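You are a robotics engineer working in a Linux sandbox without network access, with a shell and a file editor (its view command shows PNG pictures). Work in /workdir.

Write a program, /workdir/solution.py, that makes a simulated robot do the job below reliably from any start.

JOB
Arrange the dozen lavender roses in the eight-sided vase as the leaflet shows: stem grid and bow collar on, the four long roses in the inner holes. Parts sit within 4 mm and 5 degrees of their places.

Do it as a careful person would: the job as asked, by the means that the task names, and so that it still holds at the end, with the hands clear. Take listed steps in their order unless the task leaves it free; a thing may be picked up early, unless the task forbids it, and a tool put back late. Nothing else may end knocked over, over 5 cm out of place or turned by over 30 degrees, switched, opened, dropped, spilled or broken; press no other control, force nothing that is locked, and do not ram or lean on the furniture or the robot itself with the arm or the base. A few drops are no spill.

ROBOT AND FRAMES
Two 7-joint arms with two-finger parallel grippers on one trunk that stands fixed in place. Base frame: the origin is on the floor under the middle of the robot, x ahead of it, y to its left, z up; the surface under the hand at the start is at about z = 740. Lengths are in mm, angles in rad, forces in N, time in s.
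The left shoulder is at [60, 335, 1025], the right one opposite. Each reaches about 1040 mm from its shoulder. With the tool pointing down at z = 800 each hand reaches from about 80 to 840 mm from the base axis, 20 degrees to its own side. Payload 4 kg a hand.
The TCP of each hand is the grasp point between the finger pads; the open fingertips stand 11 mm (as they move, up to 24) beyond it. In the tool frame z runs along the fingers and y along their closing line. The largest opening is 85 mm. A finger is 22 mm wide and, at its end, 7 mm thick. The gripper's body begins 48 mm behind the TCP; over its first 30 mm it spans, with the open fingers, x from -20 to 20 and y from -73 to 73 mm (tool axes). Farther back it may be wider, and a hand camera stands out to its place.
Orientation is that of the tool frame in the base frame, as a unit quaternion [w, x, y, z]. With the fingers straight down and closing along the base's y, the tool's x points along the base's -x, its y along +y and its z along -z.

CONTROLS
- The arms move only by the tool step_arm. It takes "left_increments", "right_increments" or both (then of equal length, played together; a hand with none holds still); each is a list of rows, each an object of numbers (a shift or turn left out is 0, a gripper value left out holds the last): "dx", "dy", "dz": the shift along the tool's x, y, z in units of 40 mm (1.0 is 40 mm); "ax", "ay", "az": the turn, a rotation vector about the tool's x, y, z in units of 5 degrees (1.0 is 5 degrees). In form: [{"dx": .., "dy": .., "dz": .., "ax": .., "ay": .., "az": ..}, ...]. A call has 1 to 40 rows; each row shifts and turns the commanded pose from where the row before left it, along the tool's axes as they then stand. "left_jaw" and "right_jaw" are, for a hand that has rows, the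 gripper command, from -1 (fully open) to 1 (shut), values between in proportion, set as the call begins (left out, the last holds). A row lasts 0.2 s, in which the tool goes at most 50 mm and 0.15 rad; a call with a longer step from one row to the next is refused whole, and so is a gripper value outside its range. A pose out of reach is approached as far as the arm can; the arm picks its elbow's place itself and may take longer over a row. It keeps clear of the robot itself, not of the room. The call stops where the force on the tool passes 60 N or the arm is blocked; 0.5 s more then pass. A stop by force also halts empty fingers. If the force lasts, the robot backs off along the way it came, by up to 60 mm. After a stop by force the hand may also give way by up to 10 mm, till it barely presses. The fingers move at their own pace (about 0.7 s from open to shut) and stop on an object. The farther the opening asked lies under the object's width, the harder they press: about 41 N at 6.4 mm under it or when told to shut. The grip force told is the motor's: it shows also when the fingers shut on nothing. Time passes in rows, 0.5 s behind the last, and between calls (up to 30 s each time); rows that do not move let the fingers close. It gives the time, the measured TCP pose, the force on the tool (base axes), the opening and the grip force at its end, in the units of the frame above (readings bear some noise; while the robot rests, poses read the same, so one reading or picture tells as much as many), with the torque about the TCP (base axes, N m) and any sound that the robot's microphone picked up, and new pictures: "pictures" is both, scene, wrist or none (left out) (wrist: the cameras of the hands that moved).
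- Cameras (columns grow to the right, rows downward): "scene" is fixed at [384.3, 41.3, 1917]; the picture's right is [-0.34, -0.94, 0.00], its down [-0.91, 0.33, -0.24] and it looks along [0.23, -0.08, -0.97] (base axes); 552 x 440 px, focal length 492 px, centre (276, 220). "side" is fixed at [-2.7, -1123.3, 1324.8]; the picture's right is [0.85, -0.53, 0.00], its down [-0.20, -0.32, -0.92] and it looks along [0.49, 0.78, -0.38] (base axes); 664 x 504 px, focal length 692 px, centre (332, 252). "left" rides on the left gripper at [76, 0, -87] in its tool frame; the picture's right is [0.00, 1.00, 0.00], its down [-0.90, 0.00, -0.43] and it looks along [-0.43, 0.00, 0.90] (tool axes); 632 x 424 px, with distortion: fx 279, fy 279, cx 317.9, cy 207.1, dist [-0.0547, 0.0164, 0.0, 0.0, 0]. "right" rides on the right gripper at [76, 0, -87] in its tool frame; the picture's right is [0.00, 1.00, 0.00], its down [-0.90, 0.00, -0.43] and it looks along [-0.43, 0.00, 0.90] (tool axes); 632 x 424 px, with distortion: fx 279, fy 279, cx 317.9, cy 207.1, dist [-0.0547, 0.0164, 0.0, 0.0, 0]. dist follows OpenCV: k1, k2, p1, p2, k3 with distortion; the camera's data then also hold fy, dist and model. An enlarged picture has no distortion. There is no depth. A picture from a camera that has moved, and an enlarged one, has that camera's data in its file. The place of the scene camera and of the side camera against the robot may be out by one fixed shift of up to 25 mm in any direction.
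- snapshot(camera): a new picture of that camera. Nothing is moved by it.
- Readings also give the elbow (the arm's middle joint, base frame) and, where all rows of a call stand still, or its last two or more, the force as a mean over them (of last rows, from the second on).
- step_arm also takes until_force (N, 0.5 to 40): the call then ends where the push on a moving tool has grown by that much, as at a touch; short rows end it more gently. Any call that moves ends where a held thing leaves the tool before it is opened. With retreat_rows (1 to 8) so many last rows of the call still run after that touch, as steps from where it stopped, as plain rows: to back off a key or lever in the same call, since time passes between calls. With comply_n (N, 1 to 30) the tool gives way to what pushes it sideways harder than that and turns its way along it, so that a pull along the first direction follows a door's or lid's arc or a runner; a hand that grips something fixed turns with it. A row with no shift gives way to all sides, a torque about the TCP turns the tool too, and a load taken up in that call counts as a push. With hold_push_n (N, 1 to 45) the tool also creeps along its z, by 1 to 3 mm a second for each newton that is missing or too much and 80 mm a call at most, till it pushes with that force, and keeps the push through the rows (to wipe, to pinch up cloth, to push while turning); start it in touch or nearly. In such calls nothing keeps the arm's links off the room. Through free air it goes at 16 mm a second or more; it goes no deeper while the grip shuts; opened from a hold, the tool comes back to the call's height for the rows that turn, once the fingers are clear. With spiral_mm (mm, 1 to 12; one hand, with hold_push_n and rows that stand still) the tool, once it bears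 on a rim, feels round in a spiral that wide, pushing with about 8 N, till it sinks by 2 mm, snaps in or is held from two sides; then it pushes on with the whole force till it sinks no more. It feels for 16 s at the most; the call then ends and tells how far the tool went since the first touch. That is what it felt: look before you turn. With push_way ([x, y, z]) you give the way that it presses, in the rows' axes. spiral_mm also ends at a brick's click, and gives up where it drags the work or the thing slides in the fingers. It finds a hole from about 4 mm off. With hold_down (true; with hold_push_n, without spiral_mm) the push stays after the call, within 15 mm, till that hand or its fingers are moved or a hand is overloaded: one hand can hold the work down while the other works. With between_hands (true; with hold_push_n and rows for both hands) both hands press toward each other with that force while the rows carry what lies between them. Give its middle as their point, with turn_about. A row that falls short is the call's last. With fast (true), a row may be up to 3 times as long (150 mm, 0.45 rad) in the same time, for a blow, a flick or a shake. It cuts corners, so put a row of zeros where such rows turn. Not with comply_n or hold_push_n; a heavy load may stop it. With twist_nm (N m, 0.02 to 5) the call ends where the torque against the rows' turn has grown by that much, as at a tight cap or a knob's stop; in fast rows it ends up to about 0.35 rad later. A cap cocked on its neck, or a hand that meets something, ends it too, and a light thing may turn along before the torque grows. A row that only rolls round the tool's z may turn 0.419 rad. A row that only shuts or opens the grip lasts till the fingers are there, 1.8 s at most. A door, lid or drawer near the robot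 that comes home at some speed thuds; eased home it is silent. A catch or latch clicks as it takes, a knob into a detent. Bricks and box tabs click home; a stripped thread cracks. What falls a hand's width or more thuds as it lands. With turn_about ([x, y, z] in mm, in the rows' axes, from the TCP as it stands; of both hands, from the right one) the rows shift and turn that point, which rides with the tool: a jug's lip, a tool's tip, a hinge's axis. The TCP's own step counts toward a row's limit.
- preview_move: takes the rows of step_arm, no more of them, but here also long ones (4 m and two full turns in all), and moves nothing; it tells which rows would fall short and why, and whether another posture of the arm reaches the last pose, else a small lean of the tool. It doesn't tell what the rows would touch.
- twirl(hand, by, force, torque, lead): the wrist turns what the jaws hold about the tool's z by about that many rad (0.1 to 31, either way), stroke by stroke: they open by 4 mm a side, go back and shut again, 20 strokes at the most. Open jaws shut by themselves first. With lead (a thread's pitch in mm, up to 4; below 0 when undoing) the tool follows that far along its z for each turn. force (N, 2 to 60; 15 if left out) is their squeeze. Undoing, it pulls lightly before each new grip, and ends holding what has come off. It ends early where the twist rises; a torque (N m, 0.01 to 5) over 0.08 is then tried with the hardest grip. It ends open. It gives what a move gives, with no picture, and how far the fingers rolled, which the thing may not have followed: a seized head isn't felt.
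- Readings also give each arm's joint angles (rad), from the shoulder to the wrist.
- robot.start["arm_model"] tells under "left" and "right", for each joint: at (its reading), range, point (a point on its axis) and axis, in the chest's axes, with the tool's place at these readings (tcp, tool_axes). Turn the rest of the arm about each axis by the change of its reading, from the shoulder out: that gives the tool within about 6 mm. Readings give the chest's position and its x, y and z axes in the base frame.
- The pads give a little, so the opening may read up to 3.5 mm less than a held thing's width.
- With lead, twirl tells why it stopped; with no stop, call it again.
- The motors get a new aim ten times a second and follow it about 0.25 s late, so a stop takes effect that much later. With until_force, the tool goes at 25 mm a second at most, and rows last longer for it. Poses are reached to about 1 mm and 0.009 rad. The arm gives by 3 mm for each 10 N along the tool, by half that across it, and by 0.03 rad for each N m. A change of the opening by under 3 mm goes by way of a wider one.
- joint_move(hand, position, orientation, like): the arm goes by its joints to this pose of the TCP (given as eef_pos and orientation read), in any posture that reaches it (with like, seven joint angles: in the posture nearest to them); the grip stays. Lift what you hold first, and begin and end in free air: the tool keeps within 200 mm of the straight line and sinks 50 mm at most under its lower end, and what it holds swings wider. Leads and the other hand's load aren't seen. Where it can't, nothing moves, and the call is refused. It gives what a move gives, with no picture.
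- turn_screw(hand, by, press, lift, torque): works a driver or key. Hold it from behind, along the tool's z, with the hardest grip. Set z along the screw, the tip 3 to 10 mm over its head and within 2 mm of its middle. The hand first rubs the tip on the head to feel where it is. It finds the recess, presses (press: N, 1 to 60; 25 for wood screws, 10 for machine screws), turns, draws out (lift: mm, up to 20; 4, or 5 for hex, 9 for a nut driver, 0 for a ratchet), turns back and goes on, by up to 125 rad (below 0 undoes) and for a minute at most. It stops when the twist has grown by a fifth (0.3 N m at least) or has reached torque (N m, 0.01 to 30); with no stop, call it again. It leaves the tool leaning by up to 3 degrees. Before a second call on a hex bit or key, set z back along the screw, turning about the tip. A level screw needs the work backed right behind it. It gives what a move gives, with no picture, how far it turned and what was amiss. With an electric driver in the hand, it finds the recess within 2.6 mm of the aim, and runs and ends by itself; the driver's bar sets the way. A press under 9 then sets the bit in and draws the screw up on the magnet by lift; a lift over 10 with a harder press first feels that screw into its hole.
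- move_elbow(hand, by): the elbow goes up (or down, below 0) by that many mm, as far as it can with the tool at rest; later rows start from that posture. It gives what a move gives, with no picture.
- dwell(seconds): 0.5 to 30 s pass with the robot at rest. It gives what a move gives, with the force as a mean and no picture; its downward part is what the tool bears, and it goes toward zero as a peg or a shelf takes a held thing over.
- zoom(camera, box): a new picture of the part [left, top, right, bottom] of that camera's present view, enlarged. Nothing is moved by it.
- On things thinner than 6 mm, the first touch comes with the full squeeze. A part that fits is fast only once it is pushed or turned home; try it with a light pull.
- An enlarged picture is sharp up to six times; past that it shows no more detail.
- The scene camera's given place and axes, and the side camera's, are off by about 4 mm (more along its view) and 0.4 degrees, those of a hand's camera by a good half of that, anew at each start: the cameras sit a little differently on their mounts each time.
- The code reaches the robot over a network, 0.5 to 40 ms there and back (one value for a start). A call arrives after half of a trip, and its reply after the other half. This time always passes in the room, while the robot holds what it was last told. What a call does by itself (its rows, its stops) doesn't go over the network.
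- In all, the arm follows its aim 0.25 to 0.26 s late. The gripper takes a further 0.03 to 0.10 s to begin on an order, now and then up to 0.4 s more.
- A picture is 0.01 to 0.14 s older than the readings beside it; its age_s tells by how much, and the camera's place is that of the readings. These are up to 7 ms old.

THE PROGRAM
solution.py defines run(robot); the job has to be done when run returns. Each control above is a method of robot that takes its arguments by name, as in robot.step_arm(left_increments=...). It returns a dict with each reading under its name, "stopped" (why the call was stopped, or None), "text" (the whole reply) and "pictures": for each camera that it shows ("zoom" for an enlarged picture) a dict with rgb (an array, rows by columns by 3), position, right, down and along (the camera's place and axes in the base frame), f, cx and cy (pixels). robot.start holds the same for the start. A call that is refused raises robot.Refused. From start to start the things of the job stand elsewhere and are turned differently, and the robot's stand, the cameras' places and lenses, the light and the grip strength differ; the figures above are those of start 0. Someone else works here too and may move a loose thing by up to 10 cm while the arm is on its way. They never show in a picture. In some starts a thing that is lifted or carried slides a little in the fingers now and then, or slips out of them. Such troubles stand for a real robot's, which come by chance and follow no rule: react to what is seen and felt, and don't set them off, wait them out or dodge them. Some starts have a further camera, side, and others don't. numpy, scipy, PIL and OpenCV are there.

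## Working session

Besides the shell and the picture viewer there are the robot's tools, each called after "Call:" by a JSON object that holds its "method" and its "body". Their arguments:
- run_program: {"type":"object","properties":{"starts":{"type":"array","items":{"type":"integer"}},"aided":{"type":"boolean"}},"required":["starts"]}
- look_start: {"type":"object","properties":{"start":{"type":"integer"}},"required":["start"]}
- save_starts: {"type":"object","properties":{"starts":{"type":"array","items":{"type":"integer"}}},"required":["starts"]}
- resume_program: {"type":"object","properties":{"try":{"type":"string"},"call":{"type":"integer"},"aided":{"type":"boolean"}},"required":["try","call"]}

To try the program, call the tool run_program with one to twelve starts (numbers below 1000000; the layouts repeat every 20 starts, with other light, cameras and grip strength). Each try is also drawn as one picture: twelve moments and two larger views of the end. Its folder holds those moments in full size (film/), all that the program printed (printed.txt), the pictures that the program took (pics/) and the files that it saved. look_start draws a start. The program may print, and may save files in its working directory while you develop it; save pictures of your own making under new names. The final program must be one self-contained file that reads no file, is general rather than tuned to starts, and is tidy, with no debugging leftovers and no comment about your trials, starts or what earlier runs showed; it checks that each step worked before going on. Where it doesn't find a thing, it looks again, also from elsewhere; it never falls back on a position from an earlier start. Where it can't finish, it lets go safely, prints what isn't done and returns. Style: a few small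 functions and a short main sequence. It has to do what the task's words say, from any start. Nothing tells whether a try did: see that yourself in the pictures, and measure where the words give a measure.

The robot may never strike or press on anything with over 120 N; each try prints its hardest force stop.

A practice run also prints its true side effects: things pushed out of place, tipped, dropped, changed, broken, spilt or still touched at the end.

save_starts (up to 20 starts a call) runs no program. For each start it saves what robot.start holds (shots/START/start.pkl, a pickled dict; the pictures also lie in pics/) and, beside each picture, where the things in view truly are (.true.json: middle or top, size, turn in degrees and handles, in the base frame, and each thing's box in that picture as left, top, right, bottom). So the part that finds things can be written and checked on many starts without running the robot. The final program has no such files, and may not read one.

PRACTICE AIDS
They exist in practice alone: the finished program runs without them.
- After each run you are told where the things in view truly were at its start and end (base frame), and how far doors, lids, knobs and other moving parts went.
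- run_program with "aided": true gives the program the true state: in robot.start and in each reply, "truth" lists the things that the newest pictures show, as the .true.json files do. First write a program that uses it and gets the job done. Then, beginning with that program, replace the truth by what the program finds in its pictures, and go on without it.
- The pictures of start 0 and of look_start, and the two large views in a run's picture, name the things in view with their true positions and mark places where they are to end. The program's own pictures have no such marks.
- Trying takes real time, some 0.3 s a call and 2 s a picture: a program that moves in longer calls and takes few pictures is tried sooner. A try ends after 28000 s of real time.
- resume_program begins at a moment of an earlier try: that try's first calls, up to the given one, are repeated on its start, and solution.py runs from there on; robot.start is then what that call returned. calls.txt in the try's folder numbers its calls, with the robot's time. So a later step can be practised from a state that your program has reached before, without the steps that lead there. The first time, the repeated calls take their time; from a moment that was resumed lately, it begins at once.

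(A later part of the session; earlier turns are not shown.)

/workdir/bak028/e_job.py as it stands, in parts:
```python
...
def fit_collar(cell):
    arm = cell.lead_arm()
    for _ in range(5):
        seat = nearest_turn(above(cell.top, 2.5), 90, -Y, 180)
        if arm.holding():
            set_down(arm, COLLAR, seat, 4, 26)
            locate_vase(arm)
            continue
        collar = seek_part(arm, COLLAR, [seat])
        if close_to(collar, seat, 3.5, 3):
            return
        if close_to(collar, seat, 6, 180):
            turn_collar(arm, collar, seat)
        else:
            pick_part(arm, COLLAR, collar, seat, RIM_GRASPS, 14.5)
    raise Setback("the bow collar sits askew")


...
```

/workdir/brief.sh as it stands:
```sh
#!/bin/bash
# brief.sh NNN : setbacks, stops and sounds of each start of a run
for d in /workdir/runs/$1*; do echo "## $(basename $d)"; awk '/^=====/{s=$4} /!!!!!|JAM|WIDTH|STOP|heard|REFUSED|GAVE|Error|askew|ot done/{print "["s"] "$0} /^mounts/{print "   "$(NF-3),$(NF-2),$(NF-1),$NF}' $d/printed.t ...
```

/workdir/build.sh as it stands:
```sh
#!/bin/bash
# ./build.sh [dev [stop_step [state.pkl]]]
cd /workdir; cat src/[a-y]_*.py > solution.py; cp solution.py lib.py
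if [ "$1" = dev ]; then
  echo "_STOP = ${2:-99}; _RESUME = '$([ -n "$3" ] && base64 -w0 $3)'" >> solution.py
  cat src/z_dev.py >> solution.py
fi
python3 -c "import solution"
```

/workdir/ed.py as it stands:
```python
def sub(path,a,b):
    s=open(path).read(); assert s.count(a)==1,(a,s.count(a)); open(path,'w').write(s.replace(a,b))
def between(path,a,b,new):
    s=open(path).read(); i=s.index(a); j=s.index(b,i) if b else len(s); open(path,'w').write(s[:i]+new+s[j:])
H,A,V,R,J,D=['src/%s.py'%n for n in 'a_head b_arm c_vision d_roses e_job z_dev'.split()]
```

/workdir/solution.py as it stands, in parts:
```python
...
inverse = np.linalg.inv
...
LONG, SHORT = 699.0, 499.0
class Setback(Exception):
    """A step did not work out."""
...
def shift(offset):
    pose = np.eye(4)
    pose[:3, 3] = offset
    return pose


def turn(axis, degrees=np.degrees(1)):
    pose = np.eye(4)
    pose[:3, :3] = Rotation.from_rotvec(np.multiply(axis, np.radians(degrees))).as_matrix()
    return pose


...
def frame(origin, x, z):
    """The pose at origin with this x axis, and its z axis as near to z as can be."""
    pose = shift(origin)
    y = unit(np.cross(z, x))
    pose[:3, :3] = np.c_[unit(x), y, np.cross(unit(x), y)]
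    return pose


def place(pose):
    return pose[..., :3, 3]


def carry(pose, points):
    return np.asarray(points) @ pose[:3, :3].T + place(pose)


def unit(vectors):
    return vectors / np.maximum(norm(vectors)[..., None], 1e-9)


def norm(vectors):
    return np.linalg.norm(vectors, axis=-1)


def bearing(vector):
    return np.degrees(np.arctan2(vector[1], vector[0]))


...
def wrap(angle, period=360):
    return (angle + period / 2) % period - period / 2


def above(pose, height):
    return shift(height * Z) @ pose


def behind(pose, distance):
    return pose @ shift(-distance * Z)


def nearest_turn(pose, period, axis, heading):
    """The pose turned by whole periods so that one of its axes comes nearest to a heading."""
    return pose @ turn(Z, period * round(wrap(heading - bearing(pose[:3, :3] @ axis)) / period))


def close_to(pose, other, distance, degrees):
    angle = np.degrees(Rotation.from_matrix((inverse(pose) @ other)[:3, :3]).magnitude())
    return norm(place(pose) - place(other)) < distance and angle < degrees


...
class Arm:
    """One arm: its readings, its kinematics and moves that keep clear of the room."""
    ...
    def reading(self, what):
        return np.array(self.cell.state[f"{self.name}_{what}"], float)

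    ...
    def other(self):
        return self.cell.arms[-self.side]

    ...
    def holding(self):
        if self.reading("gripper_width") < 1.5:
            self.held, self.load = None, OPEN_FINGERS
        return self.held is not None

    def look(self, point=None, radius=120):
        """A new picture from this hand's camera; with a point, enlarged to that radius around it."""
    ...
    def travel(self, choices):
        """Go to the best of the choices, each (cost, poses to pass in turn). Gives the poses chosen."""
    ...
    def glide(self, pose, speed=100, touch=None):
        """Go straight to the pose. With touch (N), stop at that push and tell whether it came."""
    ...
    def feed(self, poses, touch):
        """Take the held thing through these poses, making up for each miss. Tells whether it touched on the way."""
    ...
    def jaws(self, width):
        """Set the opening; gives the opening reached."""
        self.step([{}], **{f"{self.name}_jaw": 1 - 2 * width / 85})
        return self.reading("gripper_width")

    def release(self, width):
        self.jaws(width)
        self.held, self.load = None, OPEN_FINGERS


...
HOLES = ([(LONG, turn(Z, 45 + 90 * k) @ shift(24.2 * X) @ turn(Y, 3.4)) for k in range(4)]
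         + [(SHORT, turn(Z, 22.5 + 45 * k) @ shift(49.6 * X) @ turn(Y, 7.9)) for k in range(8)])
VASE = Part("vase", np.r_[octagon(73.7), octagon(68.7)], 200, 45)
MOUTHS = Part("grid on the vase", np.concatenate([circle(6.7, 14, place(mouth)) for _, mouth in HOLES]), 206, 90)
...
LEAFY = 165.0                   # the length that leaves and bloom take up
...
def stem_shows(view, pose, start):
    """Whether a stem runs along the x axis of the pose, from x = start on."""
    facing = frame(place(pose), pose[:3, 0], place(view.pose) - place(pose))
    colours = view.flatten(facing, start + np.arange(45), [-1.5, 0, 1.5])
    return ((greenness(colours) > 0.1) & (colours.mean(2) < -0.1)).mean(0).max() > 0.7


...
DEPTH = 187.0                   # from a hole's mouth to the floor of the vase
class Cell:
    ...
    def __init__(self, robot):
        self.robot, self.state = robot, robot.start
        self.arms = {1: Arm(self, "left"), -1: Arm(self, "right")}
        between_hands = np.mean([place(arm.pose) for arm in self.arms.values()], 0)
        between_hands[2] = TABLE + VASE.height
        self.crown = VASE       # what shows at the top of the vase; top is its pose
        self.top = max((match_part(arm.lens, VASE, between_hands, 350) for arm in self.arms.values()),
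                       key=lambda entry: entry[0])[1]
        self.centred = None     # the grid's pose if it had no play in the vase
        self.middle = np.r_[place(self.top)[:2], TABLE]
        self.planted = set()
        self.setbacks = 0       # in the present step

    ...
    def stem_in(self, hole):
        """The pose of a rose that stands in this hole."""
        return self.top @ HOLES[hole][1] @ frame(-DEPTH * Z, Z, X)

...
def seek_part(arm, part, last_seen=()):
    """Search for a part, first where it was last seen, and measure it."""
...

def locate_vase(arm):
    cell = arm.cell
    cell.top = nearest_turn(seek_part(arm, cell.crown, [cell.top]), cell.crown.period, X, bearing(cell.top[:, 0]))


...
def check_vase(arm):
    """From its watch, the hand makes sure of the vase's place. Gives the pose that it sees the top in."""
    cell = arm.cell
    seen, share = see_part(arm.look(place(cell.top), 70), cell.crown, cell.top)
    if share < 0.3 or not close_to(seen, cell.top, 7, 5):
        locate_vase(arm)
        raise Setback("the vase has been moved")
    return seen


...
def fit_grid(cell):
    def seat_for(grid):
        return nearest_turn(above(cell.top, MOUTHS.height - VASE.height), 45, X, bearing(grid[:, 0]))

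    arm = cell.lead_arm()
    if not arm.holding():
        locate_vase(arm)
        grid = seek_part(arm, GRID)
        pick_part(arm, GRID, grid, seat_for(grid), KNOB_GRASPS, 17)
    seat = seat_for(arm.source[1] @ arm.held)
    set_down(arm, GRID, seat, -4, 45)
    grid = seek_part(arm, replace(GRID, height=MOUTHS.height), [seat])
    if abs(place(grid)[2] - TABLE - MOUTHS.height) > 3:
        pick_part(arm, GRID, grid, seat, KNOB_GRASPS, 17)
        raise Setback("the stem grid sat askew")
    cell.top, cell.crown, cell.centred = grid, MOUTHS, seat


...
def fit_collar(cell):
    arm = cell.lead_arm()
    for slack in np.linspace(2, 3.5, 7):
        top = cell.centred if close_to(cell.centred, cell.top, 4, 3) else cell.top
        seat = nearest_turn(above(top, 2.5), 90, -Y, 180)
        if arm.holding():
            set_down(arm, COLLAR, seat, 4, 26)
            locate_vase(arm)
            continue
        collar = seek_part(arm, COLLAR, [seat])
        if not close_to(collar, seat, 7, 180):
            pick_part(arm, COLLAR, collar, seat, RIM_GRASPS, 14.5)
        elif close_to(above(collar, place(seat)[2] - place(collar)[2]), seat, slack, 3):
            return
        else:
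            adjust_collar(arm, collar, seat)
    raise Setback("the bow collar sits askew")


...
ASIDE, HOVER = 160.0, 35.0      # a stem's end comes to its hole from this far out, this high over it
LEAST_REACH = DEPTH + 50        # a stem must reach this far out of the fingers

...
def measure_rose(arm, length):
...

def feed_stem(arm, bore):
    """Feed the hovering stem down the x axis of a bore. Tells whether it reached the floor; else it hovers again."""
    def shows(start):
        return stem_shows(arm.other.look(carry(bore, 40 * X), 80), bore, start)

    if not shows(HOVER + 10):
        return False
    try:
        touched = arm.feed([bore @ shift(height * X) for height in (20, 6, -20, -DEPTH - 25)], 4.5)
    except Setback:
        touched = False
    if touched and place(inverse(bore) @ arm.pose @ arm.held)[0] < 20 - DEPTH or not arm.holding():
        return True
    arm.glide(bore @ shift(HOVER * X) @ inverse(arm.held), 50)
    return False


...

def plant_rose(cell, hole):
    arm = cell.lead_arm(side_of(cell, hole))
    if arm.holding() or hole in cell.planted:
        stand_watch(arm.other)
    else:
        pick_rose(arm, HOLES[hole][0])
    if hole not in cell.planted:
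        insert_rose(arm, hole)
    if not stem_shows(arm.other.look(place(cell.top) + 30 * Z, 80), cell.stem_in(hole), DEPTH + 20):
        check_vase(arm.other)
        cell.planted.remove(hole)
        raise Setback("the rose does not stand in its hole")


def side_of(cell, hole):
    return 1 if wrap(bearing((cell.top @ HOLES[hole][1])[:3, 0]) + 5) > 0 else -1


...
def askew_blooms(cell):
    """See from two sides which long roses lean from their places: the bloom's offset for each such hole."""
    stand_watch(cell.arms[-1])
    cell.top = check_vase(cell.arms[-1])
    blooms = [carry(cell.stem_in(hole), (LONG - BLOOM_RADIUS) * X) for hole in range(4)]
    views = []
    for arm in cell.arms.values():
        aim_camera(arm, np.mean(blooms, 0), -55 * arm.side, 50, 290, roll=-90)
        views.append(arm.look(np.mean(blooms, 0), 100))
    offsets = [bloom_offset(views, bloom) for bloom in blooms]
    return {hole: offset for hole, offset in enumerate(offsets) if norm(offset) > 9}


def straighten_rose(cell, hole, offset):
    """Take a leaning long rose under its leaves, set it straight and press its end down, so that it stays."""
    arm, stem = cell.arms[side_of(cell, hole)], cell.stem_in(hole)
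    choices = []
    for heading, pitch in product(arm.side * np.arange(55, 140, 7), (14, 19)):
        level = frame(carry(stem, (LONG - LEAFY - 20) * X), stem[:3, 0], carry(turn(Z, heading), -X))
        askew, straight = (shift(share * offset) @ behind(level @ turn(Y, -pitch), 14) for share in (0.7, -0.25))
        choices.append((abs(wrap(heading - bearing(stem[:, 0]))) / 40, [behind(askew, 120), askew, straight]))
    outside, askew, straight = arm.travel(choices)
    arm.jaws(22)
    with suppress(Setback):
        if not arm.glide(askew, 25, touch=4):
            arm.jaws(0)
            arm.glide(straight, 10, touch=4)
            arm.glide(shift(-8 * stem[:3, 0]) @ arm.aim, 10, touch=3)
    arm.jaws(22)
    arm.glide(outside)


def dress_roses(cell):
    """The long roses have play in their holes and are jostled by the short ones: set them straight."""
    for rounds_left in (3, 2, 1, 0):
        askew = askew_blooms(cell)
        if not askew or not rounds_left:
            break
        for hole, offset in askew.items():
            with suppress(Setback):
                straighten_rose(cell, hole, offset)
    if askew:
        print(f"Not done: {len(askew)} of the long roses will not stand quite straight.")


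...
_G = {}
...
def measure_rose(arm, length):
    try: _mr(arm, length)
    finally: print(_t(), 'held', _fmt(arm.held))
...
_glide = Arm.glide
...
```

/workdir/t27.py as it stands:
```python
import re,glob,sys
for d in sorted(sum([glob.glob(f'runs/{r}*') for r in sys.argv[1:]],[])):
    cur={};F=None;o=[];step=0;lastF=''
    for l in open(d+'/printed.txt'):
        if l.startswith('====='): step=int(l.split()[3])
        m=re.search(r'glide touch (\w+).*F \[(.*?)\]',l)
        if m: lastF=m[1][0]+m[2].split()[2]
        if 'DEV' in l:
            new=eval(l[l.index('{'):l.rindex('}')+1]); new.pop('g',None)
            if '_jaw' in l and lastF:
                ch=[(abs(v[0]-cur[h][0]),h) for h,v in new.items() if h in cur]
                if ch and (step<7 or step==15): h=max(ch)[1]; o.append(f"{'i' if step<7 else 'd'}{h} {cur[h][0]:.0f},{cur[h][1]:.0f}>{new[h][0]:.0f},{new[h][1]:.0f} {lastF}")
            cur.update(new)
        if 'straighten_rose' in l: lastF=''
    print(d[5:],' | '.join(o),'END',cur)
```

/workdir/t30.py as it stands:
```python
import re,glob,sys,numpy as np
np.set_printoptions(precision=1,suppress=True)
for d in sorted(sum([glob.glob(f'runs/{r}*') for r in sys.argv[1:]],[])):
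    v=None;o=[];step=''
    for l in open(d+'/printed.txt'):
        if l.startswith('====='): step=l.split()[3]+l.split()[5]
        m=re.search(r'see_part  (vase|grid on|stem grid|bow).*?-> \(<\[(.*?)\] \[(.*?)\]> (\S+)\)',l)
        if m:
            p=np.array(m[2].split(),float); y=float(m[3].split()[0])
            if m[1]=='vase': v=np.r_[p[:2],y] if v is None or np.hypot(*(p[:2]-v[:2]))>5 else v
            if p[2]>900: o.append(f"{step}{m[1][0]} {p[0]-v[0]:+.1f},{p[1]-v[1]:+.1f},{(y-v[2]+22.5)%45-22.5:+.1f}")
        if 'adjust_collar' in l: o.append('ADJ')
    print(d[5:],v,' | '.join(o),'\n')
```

```bash
cd /workdir && rm -rf bak032 && cp -r src bak032 && cat > /tmp/e.py <<'EOF'
import sys; sys.path.insert(0,'/workdir')
from ed import *
sub(J,'''        self.crown = VASE       # what shows at the top of the vase; top is its pose
''','''        self.crown = VASE       # what shows at the top of the vase; top is its pose if it had no play
''')
sub(J,'''        self.centred = None     # the grid's pose if it had no play in the vase
''','')
sub(J,'''def locate_vase(arm):
    cell = arm.cell
    cell.top = nearest_turn(seek_part(arm, cell.crown, [cell.top]), cell.crown.period, X, bearing(cell.top[:, 0]))
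''','''def locate_vase(arm, play=0):
    """Find where the vase stands. A change within the play, in mm and degrees, does not count."""
    cell = arm.cell
    seen = nearest_turn(seek_part(arm, cell.crown, [cell.top]), cell.crown.period, X, bearing(cell.top[:, 0]))
    if not close_to(seen, cell.top, play, play):
        cell.top = seen
''')
sub(J,'close_to(seen, cell.top, 7, 5)','close_to(seen, cell.top, 5.5, 4)')
sub(J,'cell.top, cell.crown, cell.centred = grid, MOUTHS, seat','cell.top, cell.crown = seat, MOUTHS')
sub(J,'''        top = cell.centred if close_to(cell.centred, cell.top, 4, 3) else cell.top
        seat = nearest_turn(above(top, 2.5), 90, -Y, 180)
''','''        seat = nearest_turn(above(cell.top, 2.5), 90, -Y, 180)
''')
sub(J,'''            locate_vase(arm)
            continue''','''            locate_vase(arm, play=3)
            continue''')
between(J,'def feed_stem','def plant_rose','''def feed_stem(arm, entry, seat):
    """Feed the hovering stem into its hole and on down; tells whether it reached the floor, else it hovers again.

    entry and seat are the stem's poses at the mouth: as that was seen, and with the grid drawn to its place.
    """
    if not stem_shows(arm.other.look(carry(entry, 40 * X), 80), entry, HOVER + 10):
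        return False
    touched = False
    with suppress(Setback):
        touched = arm.feed([entry @ shift(height * X) for height in (20, 6, -20)] + [seat @ shift(-(DEPTH + 25) * X)], 4.5)
    if touched and place(inverse(seat) @ arm.pose @ arm.held)[0] < 20 - DEPTH or not arm.holding():
        return True
    arm.glide(entry @ shift(HOVER * X) @ inverse(arm.held), 50)
    return False


def insert_rose(arm, hole):
    """Bring the held rose over its hole, stand it in the vase and let go."""
    cell, (length, mouth) = arm.cell, HOLES[hole]

    def stem(top, height, out):
        return top @ mouth @ turn(Y, -SAG) @ frame(height * Z, Z, out @ (top @ mouth)[:3, :3])

    choices = []
    for heading in arm.side * np.arange(55, 140, 7):
        out = carry(turn(Z, heading), X)
        poses = [stem(cell.top, height, out) @ inverse(arm.held) for height in np.linspace(HOVER, -DEPTH, 5)]
        cost = abs(wrap(heading - bearing((cell.top @ mouth)[:, 0]))) / 40
        choices.append((cost, [shift(ASIDE * out) @ poses[0]] + poses))
    outside, hover = arm.travel(choices)[:2]
    out = unit(place(outside) - place(hover))
    seen = check_vase(arm.other)
    measure_rose(arm, length)
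    arm.glide(stem(seen, HOVER, out) @ inverse(arm.held))
    if not feed_stem(arm, stem(seen, 0, out), stem(seen if cell.setbacks else cell.top, 0, out)):
        arm.glide(shift(ASIDE * out + 15 * Z) @ arm.aim)
        raise Setback("the stem did not go down its hole")
    arm.release(18)
    cell.planted.add(hole)
    arm.glide(shift(ASIDE * out) @ arm.aim)


''')
sub(J,'''LEAST_REACH = DEPTH''','''SAG = 0.5                       # a rose leans this much farther out once it is let go
LEAST_REACH = DEPTH''')
sub(J,'    cell.top = check_vase(cell.arms[-1])','    check_vase(cell.arms[-1])')
between(J,'def straighten_rose','def dress_roses','''def straighten_rose(cell, hole, offset):
    """Take a long rose whose bloom is that far off under its leaves, lift it a little and set it down straight."""
    arm, stem = cell.arms[side_of(cell, hole)], cell.stem_in(hole)
    up, mouth = stem[:3, 0], shift(carry(stem, DEPTH * X))
    choices = []
    for heading, pitch in product(arm.side * np.arange(55, 140, 7), (14, 19)):
        level = frame(carry(stem, (LONG - LEAFY - 20) * X), up, carry(turn(Z, heading), -X))
        askew, straight = (mouth @ turn(np.cross(up, share * offset) / (LONG - DEPTH)) @ inverse(mouth)
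                           @ behind(level @ turn(Y, -pitch), 14) for share in (1, -0.35))
        choices.append((abs(wrap(heading - bearing(up))) / 40, [behind(askew, 120), askew, straight]))
    outside, askew, straight = arm.travel(choices)
    arm.jaws(22)
    with suppress(Setback):
        if not arm.glide(askew, 25, touch=4):
            arm.jaws(0)
            for pose, lift in ((askew, 5), (straight, 5), (straight, -8)):
                arm.glide(shift(lift * up) @ pose, 15, touch=4.5)
    arm.jaws(22)
    arm.glide(outside)


''')
sub(J,'norm(offset) > 9}','norm(offset) > 8}')
EOF
python3 /tmp/e.py && ./build.sh dev && cat track_hook.txt >> solution.py && cat > dress_exp.txt <<'EOF'

_jaws = Arm.jaws
def _jw(self, w):
    if w == 22 and self.reading('gripper_width') < 9:
        v = _G['variant']
        if v in (1, 3): _glide(self, above(self.aim, -1.2), 10)
        if v in (2, 3): _jaws(self, 6.5)
        print('    before release F', self.reading('wrist_force'), self.reading('ft_torque') * 100, self.reading('finger_force'), self.reading('gripper_width'))
    return _jaws(self, w)
Arm.jaws = _jw
def dress_roses(cell):
    global bloom_offset
    B, O = bloom_offset, []
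    def bo(*a): O.append(B(*a)); return O[-1]
    bloom_offset = bo
    for r in range(5):
        askew_blooms(cell); offs = O[-4:]
        print('ROUND', r, *['v%d %+.1f,%+.1f |' % ((r - 1 + h) % 4, *(offs[h] @ (cell.top @ HOLES[h][1])[:3, :2])) for h in range(4)])
        if r == 4: break
        for h in range(4):
            _G['variant'] = (r + h) % 4
            with suppress(Setback): straighten_rose(cell, h, offs[h])
EOF
cat dress_exp.txt >> solution.py && python3 -c "import solution" && python3 sim.py 5,12 1
```

```text
5/1 [450.  40.] t=761.1 cpu=76 7:right arm falls short@insert_rose>glide x1
12/1 [450. -10.] t=751.4 cpu=72 1:left arm finds no clear wa@fit_grid>set_down x1
```

Call:
{"method": "run_program", "body": {"starts": [168,105,192,9], "aided": true}}

```text
start 168: the program ran to its end; ended at 1487 s after 797 calls; force stops 0; side effects: none; picture: runs/033_start168/film.png
truly, at the start (base frame, mm): eight-sided vase middle [450.0, 90.0, 840.0], turned -68.0 degrees; stem grid middle [282.0, 90.0, 774.0], turned -69.0 degrees; bow collar middle [630.0, 90.0, 755.0], turned 90.0 degrees; long lavender rose middle [596.0, 462.0, 754.0], turned 180.0 degrees; long lavender rose middle [596.0, 373.0, 754.0], turned 180.0 degrees; long lavender rose middle [596.0, -193.0, 754.0], turned 180.0 degrees; long lavender rose middle [596.0, -282.0, 754.0], turned 180.0 degrees; short lavender rose middle [474.0, 418.0, 754.0], turned 0.0 degrees; short lavender rose middle [474.0, 328.0, 754.0], turned 0.0 degrees; short lavender rose middle [474.0, 268.0, 754.0], turned 0.0 degrees; short lavender rose middle [474.0, 208.0, 754.0], turned 0.0 degrees; short lavender rose middle [474.0, -28.0, 754.0], turned 0.0 degrees; short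 lavender rose middle [474.0, -88.0, 754.0], turned 0.0 degrees; short lavender rose middle [474.0, -148.0, 754.0], turned 0.0 degrees; short lavender rose middle [474.0, -238.0, 754.0], turned 0.0 degrees
truly, at the end (base frame, mm): eight-sided vase middle [450.0, 90.0, 840.0], turned -68.0 degrees; stem grid middle [451.0, 91.0, 938.0], turned -68.0 degrees; bow collar middle [443.0, 88.0, 933.0], turned -67.0 degrees; long lavender rose middle [464.0, 123.0, 1109.0], turned -97.0 degrees; long lavender rose middle [417.0, 104.0, 1109.0], turned -84.0 degrees; long lavender rose middle [483.0, 76.0, 1109.0], turned 111.0 degrees; long lavender rose middle [436.0, 58.0, 1109.0], turned 90.0 degrees; short lavender rose middle [409.0, 133.0, 1007.0], turned -91.0 degrees; short lavender rose middle [510.0, 91.0, 1007.0], turned -103.0 degrees; short lavender rose middle [492.0, 133.0, 1007.0], turned -98.0 degrees; short lavender rose middle [451.0, 150.0, 1007.0], turned -67.0 degrees; short lavender rose middle [451.0, 32.0, 1007.0], turned 66.0 degrees; short lavender rose middle [491.0, 50.0, 1007.0], turned 111.0 degrees; short lavender rose middle [392.0, 91.0, 1007.0], turned 84.0 degrees; short lavender rose middle [408.0, 50.0, 1007.0], turned 98.0 degrees; folded baby t-shirt middle [463.0, -458.0, 775.0], turned -90.0 degrees

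start 105: the program ran to its end; ended at 1443 s after 795 calls; force stops 0; side effects: none; picture: runs/033_start105/film.png
truly, at the start (base frame, mm): eight-sided vase middle [450.0, 40.0, 840.0], turned -68.0 degrees; stem grid middle [292.0, 40.0, 774.0], turned -68.0 degrees; bow collar middle [630.0, 40.0, 755.0], turned 90.0 degrees; long lavender rose middle [596.0, 412.0, 754.0], turned 180.0 degrees; long lavender rose middle [596.0, 323.0, 754.0], turned 180.0 degrees; long lavender rose middle [596.0, -243.0, 754.0], turned 180.0 degrees; long lavender rose middle [595.0, -332.0, 754.0], turned 180.0 degrees; short lavender rose middle [474.0, 368.0, 754.0], turned 0.0 degrees; short lavender rose middle [474.0, 278.0, 754.0], turned 0.0 degrees; short lavender rose middle [474.0, 218.0, 754.0], turned 0.0 degrees; short lavender rose middle [474.0, 158.0, 754.0], turned 0.0 degrees; short lavender rose middle [474.0, -78.0, 754.0], turned 0.0 degrees; short lavender rose middle [474.0, -138.0, 754.0], turned 0.0 degrees; short lavender rose middle [474.0, -198.0, 754.0], turned 0.0 degrees; short lavender rose middle [474.0, -288.0, 754.0], turned 0.0 degrees
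truly, at the end (base frame, mm): eight-sided vase middle [450.0, 40.0, 840.0], turned -68.0 degrees; stem grid middle [451.0, 40.0, 938.0], turned -68.0 degrees; bow collar middle [444.0, 37.0, 933.0], turned -67.0 degrees; long lavender rose middle [464.0, 72.0, 1109.0], turned -104.0 degrees; long lavender rose middle [419.0, 53.0, 1109.0], turned -99.0 degrees; long lavender rose middle [483.0, 26.0, 1109.0], turned 105.0 degrees; long lavender rose middle [437.0, 6.0, 1109.0], turned 80.0 degrees; short lavender rose middle [410.0, 82.0, 1007.0], turned -91.0 degrees; short lavender rose middle [510.0, 40.0, 1007.0], turned -111.0 degrees; short lavender rose middle [493.0, 82.0, 1007.0], turned -99.0 degrees; short lavender rose middle [451.0, 99.0, 1007.0], turned -67.0 degrees; short lavender rose middle [450.0, -19.0, 1007.0], turned 65.0 degrees; short lavender rose middle [492.0, -1.0, 1007.0], turned 103.0 degrees; short lavender rose middle [392.0, 40.0, 1007.0], turned 81.0 degrees; short lavender rose middle [409.0, -2.0, 1007.0], turned 90.0 degrees; folded baby t-shirt middle [463.0, -508.0, 775.0], turned -90.0 degrees

start 192: the program ran to its end; ended at 1450 s after 806 calls; force stops 0; side effects: none; picture: runs/033_start192/film.png
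truly, at the start (base frame, mm): eight-sided vase middle [450.0, -10.0, 840.0], turned -68.0 degrees; stem grid middle [292.0, -10.0, 774.0], turned -68.0 degrees; bow collar middle [630.0, -10.0, 755.0], turned 90.0 degrees; long lavender rose middle [596.0, 362.0, 754.0], turned 180.0 degrees; long lavender rose middle [596.0, 273.0, 754.0], turned 180.0 degrees; long lavender rose middle [596.0, -293.0, 754.0], turned 180.0 degrees; long lavender rose middle [595.0, -382.0, 754.0], turned 180.0 degrees; short lavender rose middle [474.0, 318.0, 754.0], turned 0.0 degrees; short lavender rose middle [474.0, 228.0, 754.0], turned 0.0 degrees; short lavender rose middle [474.0, 168.0, 754.0], turned 0.0 degrees; short lavender rose middle [474.0, 108.0, 754.0], turned 0.0 degrees; short lavender rose middle [474.0, -128.0, 754.0], turned 0.0 degrees; short lavender rose middle [474.0, -188.0, 754.0], turned 0.0 degrees; short lavender rose middle [474.0, -248.0, 754.0], turned 0.0 degrees; short lavender rose middle [474.0, -338.0, 754.0], turned 0.0 degrees
truly, at the end (base frame, mm): eight-sided vase middle [450.0, -10.0, 840.0], turned -68.0 degrees; stem grid middle [450.0, -9.0, 938.0], turned -68.0 degrees; bow collar middle [445.0, -10.0, 933.0], turned -68.0 degrees; long lavender rose middle [464.0, 27.0, 1108.0], turned -107.0 degrees; long lavender rose middle [418.0, 5.0, 1109.0], turned -90.0 degrees; long lavender rose middle [484.0, -25.0, 1109.0], turned 108.0 degrees; long lavender rose middle [437.0, -42.0, 1109.0], turned 83.0 degrees; short lavender rose middle [410.0, 34.0, 1007.0], turned -92.0 degrees; short lavender rose middle [509.0, -8.0, 1007.0], turned -111.0 degrees; short lavender rose middle [492.0, 33.0, 1007.0], turned -89.0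 degrees; short lavender rose middle [451.0, 50.0, 1007.0], turned -66.0 degrees; short lavender rose middle [451.0, -68.0, 1007.0], turned 65.0 degrees; short lavender rose middle [492.0, -51.0, 1007.0], turned 104.0 degrees; short lavender rose middle [391.0, -7.0, 1007.0], turned 82.0 degrees; short lavender rose middle [409.0, -49.0, 1008.0], turned 91.0 degrees; folded baby t-shirt middle [463.0, -558.0, 775.0], turned -90.0 degrees

start 9: the program ran to its end; ended at 1491 s after 813 calls; force stops 0; side effects: none; picture: runs/033_start9/film.png
truly, at the start (base frame, mm): eight-sided vase middle [500.0, 40.0, 840.0], turned -68.0 degrees; stem grid middle [342.0, 40.0, 774.0], turned -68.0 degrees; bow collar middle [680.0, 40.0, 755.0], turned 90.0 degrees; long lavender rose middle [646.0, 412.0, 754.0], turned 180.0 degrees; long lavender rose middle [646.0, 323.0, 754.0], turned 180.0 degrees; long lavender rose middle [646.0, -243.0, 754.0], turned 180.0 degrees; long lavender rose middle [645.0, -332.0, 754.0], turned 180.0 degrees; short lavender rose middle [524.0, 368.0, 754.0], turned 0.0 degrees; short lavender rose middle [524.0, 278.0, 754.0], turned 0.0 degrees; short lavender rose middle [524.0, 218.0, 754.0], turned 0.0 degrees; short lavender rose middle [524.0, 158.0, 754.0], turned 0.0 degrees; short lavender rose middle [524.0, -78.0, 754.0], turned 0.0 degrees; short lavender rose middle [524.0, -138.0, 754.0], turned 0.0 degrees; short lavender rose middle [524.0, -198.0, 754.0], turned 0.0 degrees; short lavender rose middle [524.0, -288.0, 754.0], turned 0.0 degrees
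truly, at the end (base frame, mm): eight-sided vase middle [500.0, 40.0, 840.0], turned -68.0 degrees; stem grid middle [500.0, 39.0, 938.0], turned -68.0 degrees; bow collar middle [492.0, 37.0, 933.0], turned -67.0 degrees; long lavender rose middle [514.0, 72.0, 1109.0], turned -96.0 degrees; long lavender rose middle [464.0, 55.0, 1108.0], turned -83.0 degrees; long lavender rose middle [531.0, 26.0, 1109.0], turned 104.0 degrees; long lavender rose middle [486.0, 7.0, 1109.0], turned 82.0 degrees; short lavender rose middle [458.0, 81.0, 1007.0], turned -89.0 degrees; short lavender rose middle [559.0, 39.0, 1007.0], turned -104.0 degrees; short lavender rose middle [542.0, 81.0, 1007.0], turned -96.0 degrees; short lavender rose middle [499.0, 98.0, 1007.0], turned -67.0 degrees; short lavender rose middle [458.0, -2.0, 1007.0], turned 67.0 degrees; short lavender rose middle [542.0, -2.0, 1007.0], turned 104.0 degrees; short lavender rose middle [441.0, 40.0, 1007.0], turned 82.0 degrees; short lavender rose middle [499.0, -19.0, 1007.0], turned 90.0 degrees; folded baby t-shirt middle [513.0, -508.0, 775.0], turned -90.0 degrees
```

```bash
cd /workdir; python3 dev_end.py 033; ./brief.sh 033; for d in runs/033*; do echo $d; grep -h ROUND $d/printed.txt; done; python3 t30.py 033 | sed 's/()//g' | cut -c1-900; python3 t27.py 033 | cut -c1-700
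```

```text
033_start105 grid 1.0 -0.5deg  collar 0.5 +0.5deg  long 1.3 0.2 2.8 2.1  short 2.3 1.5 1.4 0.1 1.1 1.1 1.1 2.1
033_start168 grid 1.4 -0.5deg  collar 1.1 +0.5deg  long 2.1 2.1 1.3 2.1  short 2.3 2.3 2.1 1.0 1.4 1.0 0.9 2.3
033_start192 grid 1.0 -0.5deg  collar 2.7 -0.5deg  long 5.9 2.2 0.8 3.5  short 2.3 2.3 3.2 3.2 1.9 1.0 1.1 2.3
033_start9   grid 1.0 -0.5deg  collar 2.1 +0.5deg  long 1.3 5.2 2.1 1.1  short 1.1 1.0 1.1 1.1 1.5 1.5 1.5 1.5
## 033_start105
      1 [2] 213/103 !!!!! SETBACK the left arm finds no clear way
      1 [2] 217/104 !!!!! SETBACK the left arm finds no clear way
      1 [3] 301/150 !!!!! SETBACK the stem did not go down its hole
      1 [11]    REFUSED joint_move it found no way there; nothing moved
      1    real 2186 cpu 151
794 1443.5 s snapshot
## 033_start168
      1 [2] 215/106 !!!!! SETBACK the left arm finds no clear way
      1 [2] 218/107 !!!!! SETBACK the left arm finds no clear way
      1 [3] 302/153 !!!!! SETBACK the left arm finds no clear way
      1 [7] 534/287 !!!!! SETBACK the right arm falls short
      1 [8]    REFUSED joint_move it found no way there; nothing moved
      1 [15]    REFUSED joint_move it found no way there; nothing moved
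      1    real 2253 cpu 164
795 1486.6 s snapshot
## 033_start192
      1 [8]    REFUSED joint_move it found no way there; nothing moved
      1 [12]     JAM 788/432
      1 [12] 795/438 !!!!! SETBACK the stem did not go down its hole
      1 [12]     JAM 811/448
      1 [12] 818/454 !!!!! SETBACK the stem did not go down its hole
      1    real 2315 cpu 154
805 1450.0 s snapshot
## 033_start9
      1 [2] 222/108 !!!!! SETBACK the left arm finds no clear way
      1 [2] 226/109 !!!!! SETBACK the left arm finds no clear way
      1 [2] 229/110 !!!!! SETBACK the left arm finds no clear way
      1 [5]    REFUSED joint_move it found no way there; nothing moved
      1 [8]    REFUSED joint_move it found no way there; nothing moved
      1 [11]    REFUSED joint_move it found no way there; nothing moved
      1 [12]    REFUSED joint_move it found no way there; nothing moved
      1 [12] 909/490 !!!!! SETBACK the stem did not go down its hole
      1    real 2267 cpu 158
809 1490.6 s snapshot
runs/033_start105
ROUND 0 v3 +5.6,-5.1 | v0 +2.3,-12.8 | v1 -11.3,-3.3 | v2 +6.0,-0.2 |
ROUND 1 v0 +2.5,+1.1 | v1 +4.9,+3.6 | v2 +9.3,-0.2 | v3 +6.7,-4.5 |
ROUND 2 v1 +0.6,-1.1 | v2 +5.5,-3.0 | v3 -1.8,-0.5 | v0 +7.3,+1.3 |
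ROUND 3 v2 +2.3,+0.6 | v3 +3.0,-0.7 | v0 +1.5,-2.0 | v1 +12.4,-4.1 |
ROUND 4 v3 +2.2,+1.6 | v0 +1.9,+3.0 | v1 +3.4,-0.0 | v2 +2.2,+1.1 |
runs/033_start168
ROUND 0 v3 +2.4,+5.2 | v0 +3.0,+2.1 | v1 -6.7,-2.2 | v2 +0.6,+2.5 |
ROUND 1 v0 +6.6,-0.7 | v1 +1.0,+0.5 | v2 +5.8,+0.4 | v3 +6.0,-2.4 |
ROUND 2 v1 +4.2,+1.3 | v2 +6.0,-2.0 | v3 +2.5,-0.2 | v0 +3.5,+1.6 |
ROUND 3 v2 -0.8,+0.7 | v3 +7.0,-1.5 | v0 +9.4,-0.1 | v1 +5.4,-2.7 |
ROUND 4 v3 +2.7,+1.6 | v0 +6.4,+1.6 | v1 +5.0,-1.9 | v2 +6.3,-3.1 |
runs/033_start192
ROUND 0 v3 +13.1,+2.7 | v0 +6.3,-13.5 | v1 -6.4,-3.3 | v2 +1.0,+5.6 |
ROUND 1 v0 +2.3,+0.6 | v1 +1.9,+7.7 | v2 +5.0,-0.5 | v3 +8.5,-5.3 |
ROUND 2 v1 +0.3,-0.6 | v2 +1.1,-2.9 | v3 +2.0,-0.1 | v0 +4.9,-1.3 |
ROUND 3 v2 +6.0,+0.5 | v3 +7.0,+0.5 | v0 +10.7,-1.6 | v1 -0.0,+1.1 |
ROUND 4 v3 +12.7,+1.8 | v0 +2.5,+1.8 | v1 +1.1,+1.2 | v2 +9.0,-4.4 |
runs/033_start9
ROUND 0 v3 -1.7,-0.2 | v0 +1.4,+3.4 | v1 -2.2,+0.6 | v2 -2.5,+1.8 |
ROUND 1 v0 +1.7,+1.7 | v1 +3.5,-1.1 | v2 +2.2,-0.6 | v3 +6.9,-2.9 |
ROUND 2 v1 -0.7,+2.7 | v2 +6.0,+0.7 | v3 -0.9,-0.3 | v0 +1.0,+2.3 |
ROUND 3 v2 +2.5,+2.6 | v3 +2.0,+1.6 | v0 +2.7,-0.8 | v1 +2.6,+0.9 |
ROUND 4 v3 +5.0,+0.6 | v0 +13.9,+1.6 | v1 +0.5,-0.2 | v2 +0.0,+0.0 |
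033_start105 [450.4  40.4  22.7] 1v +0.0,+0.0,+0.0 | 1v -0.7,-0.4,+0.1 | 1s -0.8,-0.1,+0.2 | 2b -11.0,+0.0,+7.0 | 2g -1.6,+1.3,+0.2 | 2g -0.6,+0.3,+0.2 | 2b -1.4,-0.1,+1.5 | 3(1)g -0.1,+1.2,+0.2 | 3(1)g +0.2,+1.1,+0.2 | 4(0)g +0.3,+1.5,+0.1 | 5(3)g -0.3,-0.4,+0.0 | 6(2)g -0.1,-0.4,+0.0 | 7(7)g -0.1,-0.3,+0.1 | 8(10)g +0.1,-0.4,+0.2 | 9(8)g +0.2,-0.4,+0.2 | 10(9)g +0.1,-0.3,+0.2 | 11(11)g +0.9,+1.5,+0.3 | 12(4)g +0.8,+1.4,+0.2 | 13(6)g +1.1,+1.4,+0.1 | 14(5)g +1.3,+1.4,+0.0 | 15g +1.6,+1.3,-0.3 | 15g +1.6,+1.3,-0.4 | 15g +1.8,+1.3,-0.3 | 15g +1.5,+1.3,-0.4 | 15g +1.7,+1.4,-0.4 

033_start168 [449.7  89.9  22.7] 1v +0.0,+0.0,+0.0 | 1v -0.5,-2.1,-0.1 | 1s +0.8,+0.2,-0.1 | 2b +0.4,+0.1,+2.2 | 2g +0.6,+0.7,-0.2 | 2g +0.6,+0.2,-0.2 | 2b -0.9,-0.4,+0.2 | 3(1)g +0.8,-0.1,-0.2 | 3(1)g +1.0,-0.1,-0.2 | 4(0)g +1.0,+0.0,-0.2 | 5(3)g +0.9,-0.1,-0.2 | 6(2)g +1.1,-0.1,-0.2 | 7(7)g +0.9,-0.1,-0.2 | 8(10)g +0.9,-0.2,-0.1 | 9(8)g +0.8,-0.2,-0.1 | 10(9)g +0.6,+0.7,-0.6 | 11(11)g +1.2,+0.9,-0.2 | 12(4)g +1.1,+0.9,-0.2 | 13(6)g +1.2,+0.9,-0.2 | 14(5)g +1.2,+1.1,-0.2 | 15g +1.2,+1.3,-0.2 | 15g +1.2,+1.2,-0.2 | 15g +1.0,+1.0,-0.2 | 15g +1.2,+1.0,-0.2 | 15g +1.1,+1.0,-0.2 

033_start192 [449.2  -8.7  22.6] 1v +0.0,+0.0,+0.0 | 1v +1.2,-1.7,-0.3 | 1s +0.4,-0.7,+0.1 | 2b -2.8,-9.5,+5.5 | 2g +1.6,-0.4,-0.1 | 2g +0.4,-0.9,+0.2 | 2b +1.1,+1.0,+0.3 | 3(1)g +1.5,-0.8,-0.1 | 4(0)g +1.3,-0.6,-0.2 | 5(3)g +1.6,-1.2,+0.0 | 6(2)g +1.5,-1.2,+0.0 | 7(7)g +1.4,-1.2,+0.0 | 8(10)g +1.3,-1.2,+0.0 | 9(8)g +1.4,-1.2,+0.0 | 10(9)g +0.0,-1.2,-0.9 | 11(11)g -0.3,-0.3,-1.1 | 12(4)g -0.1,-0.1,-0.8 | 12(4)g +0.6,+0.5,-0.9 | 12(4)g +1.2,+1.0,-0.7 | 13(6)g +1.3,+1.0,-0.7 | 14(5)g +1.6,+1.1,-0.8 | 15g +1.5,+1.1,-0.8 | 15g +1.4,+0.9,-0.9 | 15g +1.2,+1.2,-0.8 | 15g +1.0,+1.1,-0.9 | 15g +1.3,+1.1,-0.9 

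033_start9 [499.5  39.2  22.4] 1v +0.0,+0.0,+0.0 | 1v -0.6,-1.4,+0.4 | 1s +0.5,+0.2,-0.1 | 2b +0.4,+0.3,-1.7 | 2g +0.3,+1.7,+0.2 | 2g +0.5,+0.5,-0.1 | 2b -0.1,-0.5,-3.9 | ADJ | 2b +1.3,-2.5,+0.7 | ADJ | 2b -0.6,+0.6,+0.9 | 3(1)g +1.7,+1.2,+0.1 | 4(0)g +1.8,+1.2,+0.1 | 5(3)g +1.1,+0.4,-0.1 | 6(2)g +1.1,+0.5,-0.1 | 7(7)g +0.8,+0.4,-0.1 | 8(10)g +0.8,+0.5,-0.1 | 9(8)g +0.8,+0.5,-0.1 | 10(9)g +0.7,+0.8,-0.1 | 11(11)g +1.5,+1.4,+0.2 | 12(4)g +1.7,+0.9,-0.2 | 12(4)g +1.5,+0.9,-0.2 | 13(6)g +1.8,+0.5,-0.5 | 14(5)g +1.9,+0.8,-0.3 | 15g +1.4,+0.7,+0.0 | 15g +1.5,+0.8,+0.0 | 15g +1.2,+0.7,+0.0 | 15g +1.5,+0.4,+0.0 | 15g +1.4,+0.4,-0.1 

033_start105 i1 -1,-3>2,-2 T-0.8 | i0 -1,-0>1,0 T0.8 | i3 -1,-0>0,-1 T0.5 | i2 -4,-1>-4,-2 T0.9 | d0 -0,-0>1,-1 T0.7 | d1 0,-4>-0,-5 F-0.2 | d1 -1,1>1,0 T-0.3 | d2 -3,-0>-2,0 F0.8 | d2 3,1>4,0 T-0.5 | d3 3,-1>4,0 F0.2 | d3 0,-1>2,-2 T0.1 | d3 2,-2>3,-2 T0.1 | d1 2,1>1,0 F-0.3 | d1 -2,-1>-0,-2 T-0.4 | d1 -0,-2>2,-2 T-0.4 | d3 1,0>4,0 T0.5 | d0 1,-1>1,-1 T0.2 | d1 2,-2>1,-2 F0.7 | d1 -1,-0>-1,-2 T0.4 | d1 -1,-2>0,-1 T0.4 | d2 0,1>0,1 F-0.1 | d2 2,1>2,-0 T-0.3 | d3 4,0>3,0 F0. | d3 -1,1>5,-0 T0.5 | d0 -1,-2>1,-1 T1. | d1 -1,-0>-0,-0 T0.4 | d2 2,-0>1,-1 F0.9 | d3 -0,-0>0,-1 T0.6 | d3 0,-1>2,-0 T0.6 END {1: (-0.2, -0.1, 4), 0: (1.1, -0.7, 4), 3: (2.0, -0.3, 4), 2: (2.6, 1.0, 4)}
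033_start168 i1 -1,-0>-1,1 T-0.1 | i3 -1,1>1,0 T0.4 | i2 -2,0>-1,1 T0.8 | d0 0,-1>3,-1 T-0.6 | d1 1,-1>2,-0 F0. | d2 -2,0>-2,-1 F0.5 | d2 0,1>2,1 T0.7 | d3 0,1>1,2 F-0.3 | d3 -0,-0>1,-1 T0.5 | d3 1,-1>2,-0 T0.5 | d0 3,-1>3,0 F-0.8 | d0 -1,1>2,-0 T0.6 | d1 0,-1>1,-1 F0.2 | d1 0,-1>1,-2 T1.2 | d1 1,-2>2,-2 T1.2 | d2 -2,0>1,0 T0. | d3 -1,2>1,2 T0.3 | d0 2,-0>3,1 F0. | d0 0,-1>1,-1 T0.8 | d1 2,-2>2,-1 F-0.7 | d1 -0,-0>2,-2 T0.8 | d2 -2,0>3,0 T-0.4 | d3 1,2>2,1 F0. | d3 -0,-0>2,-0 T0.2 | d0 1,-1>0,1 F0.7 | d0 1,0>2,-0 T0.5 | d1 2,-2>3,-2 F-0.1 | d1 -1,-0>2,-0 T0.9 | d2 3,0>3,-1 F0.5 | d2 -2,0>2,-0 T0.1 | d3 2,-0>2,-1 F-0.6 | d3 -0,-0>0,-1 T0.6 | d3 0,-1>2,-0 T0.6 END {1: (2.0, -0.3, 4), 0: (2.0, 
033_start192 i1 -0,-2>1,-2 T0.6 | d0 6,1>6,0 F0.4 | d0 0,-1>2,-0 T0.9 | d1 -2,1>1,2 T0.7 | d2 1,0>1,-1 T1.7 | d3 1,2>-0,2 F-0.3 | d3 -0,-0>2,-2 T0. | d3 2,-2>3,-1 T0. | d1 1,-3>1,-3 T0.4 | d2 1,-1>2,-2 F0.1 | d2 0,-1>1,-1 T0.6 | d3 -2,0>2,1 T0.6 | d0 1,0>3,0 T0.4 | d1 0,-1>2,-2 T1.2 | d1 2,-2>3,-2 T1.2 | d2 -0,-0>3,-1 T0.2 | d3 -1,1>0,1 T0.2 | d0 -0,-0>6,1 T1.1 | d1 -0,-2>2,-2 T0.5 | d2 -1,-0>1,0 T0.2 | d3 0,1>-1,1 F-0.5 | d3 -0,-0>1,-2 T0.6 | d3 1,-2>3,-1 T0.6 END {1: (1.5, -1.6, 4), 0: (5.7, 1.2, 5), 3: (3.4, -0.8, 4), 2: (0.7, 0.2, 4)}
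033_start9 i1 -2,0>-0,-0 T0. | i0 -1,-2>0,-1 T0.9 | i3 -2,2>-1,2 T0.5 | d0 -1,-0>-2,0 F-1. | d0 -0,-0>1,0 T0.1 | d1 1,0>1,2 F-1.1 | d3 -0,-0>-1,-0 F-0.3 | d3 0,-1>2,-2 T0.5 | d3 2,-2>3,-2 T0.5 | d0 1,0>0,1 F0.6 | d0 -2,0>-1,1 T0.7 | d1 1,-1>2,-0 F-0.4 | d1 -0,-0>1,-1 T1.8 | d1 1,-1>2,-0 T1.8 | d2 2,-0>2,-1 F0.1 | d2 1,0>2,1 T-0.1 | d3 -1,-0>1,0 T0.5 | d0 -1,-0>1,0 T0.6 | d1 2,-0>3,0 F-0.7 | d1 -0,-0>1,0 T0.2 | d2 2,1>1,-1 F0.3 | d2 2,1>3,0 T0.4 | d3 -1,-2>1,-1 T1.2 | d0 1,0>0,1 F0. | d0 -1,1>1,0 T-0.3 | d0 1,0>1,-1 T-0.3 | d1 1,0>2,1 F0. | d1 -0,-0>5,-0 T1.1 | d3 -1,-2>0,-1 T0.3 END {1: (5.2, -0.1, 5), 0: (1.1, -0.7, 4), 3: (0.2, -1.1, 3), 2: (2.0, -0.3, 4)}
```

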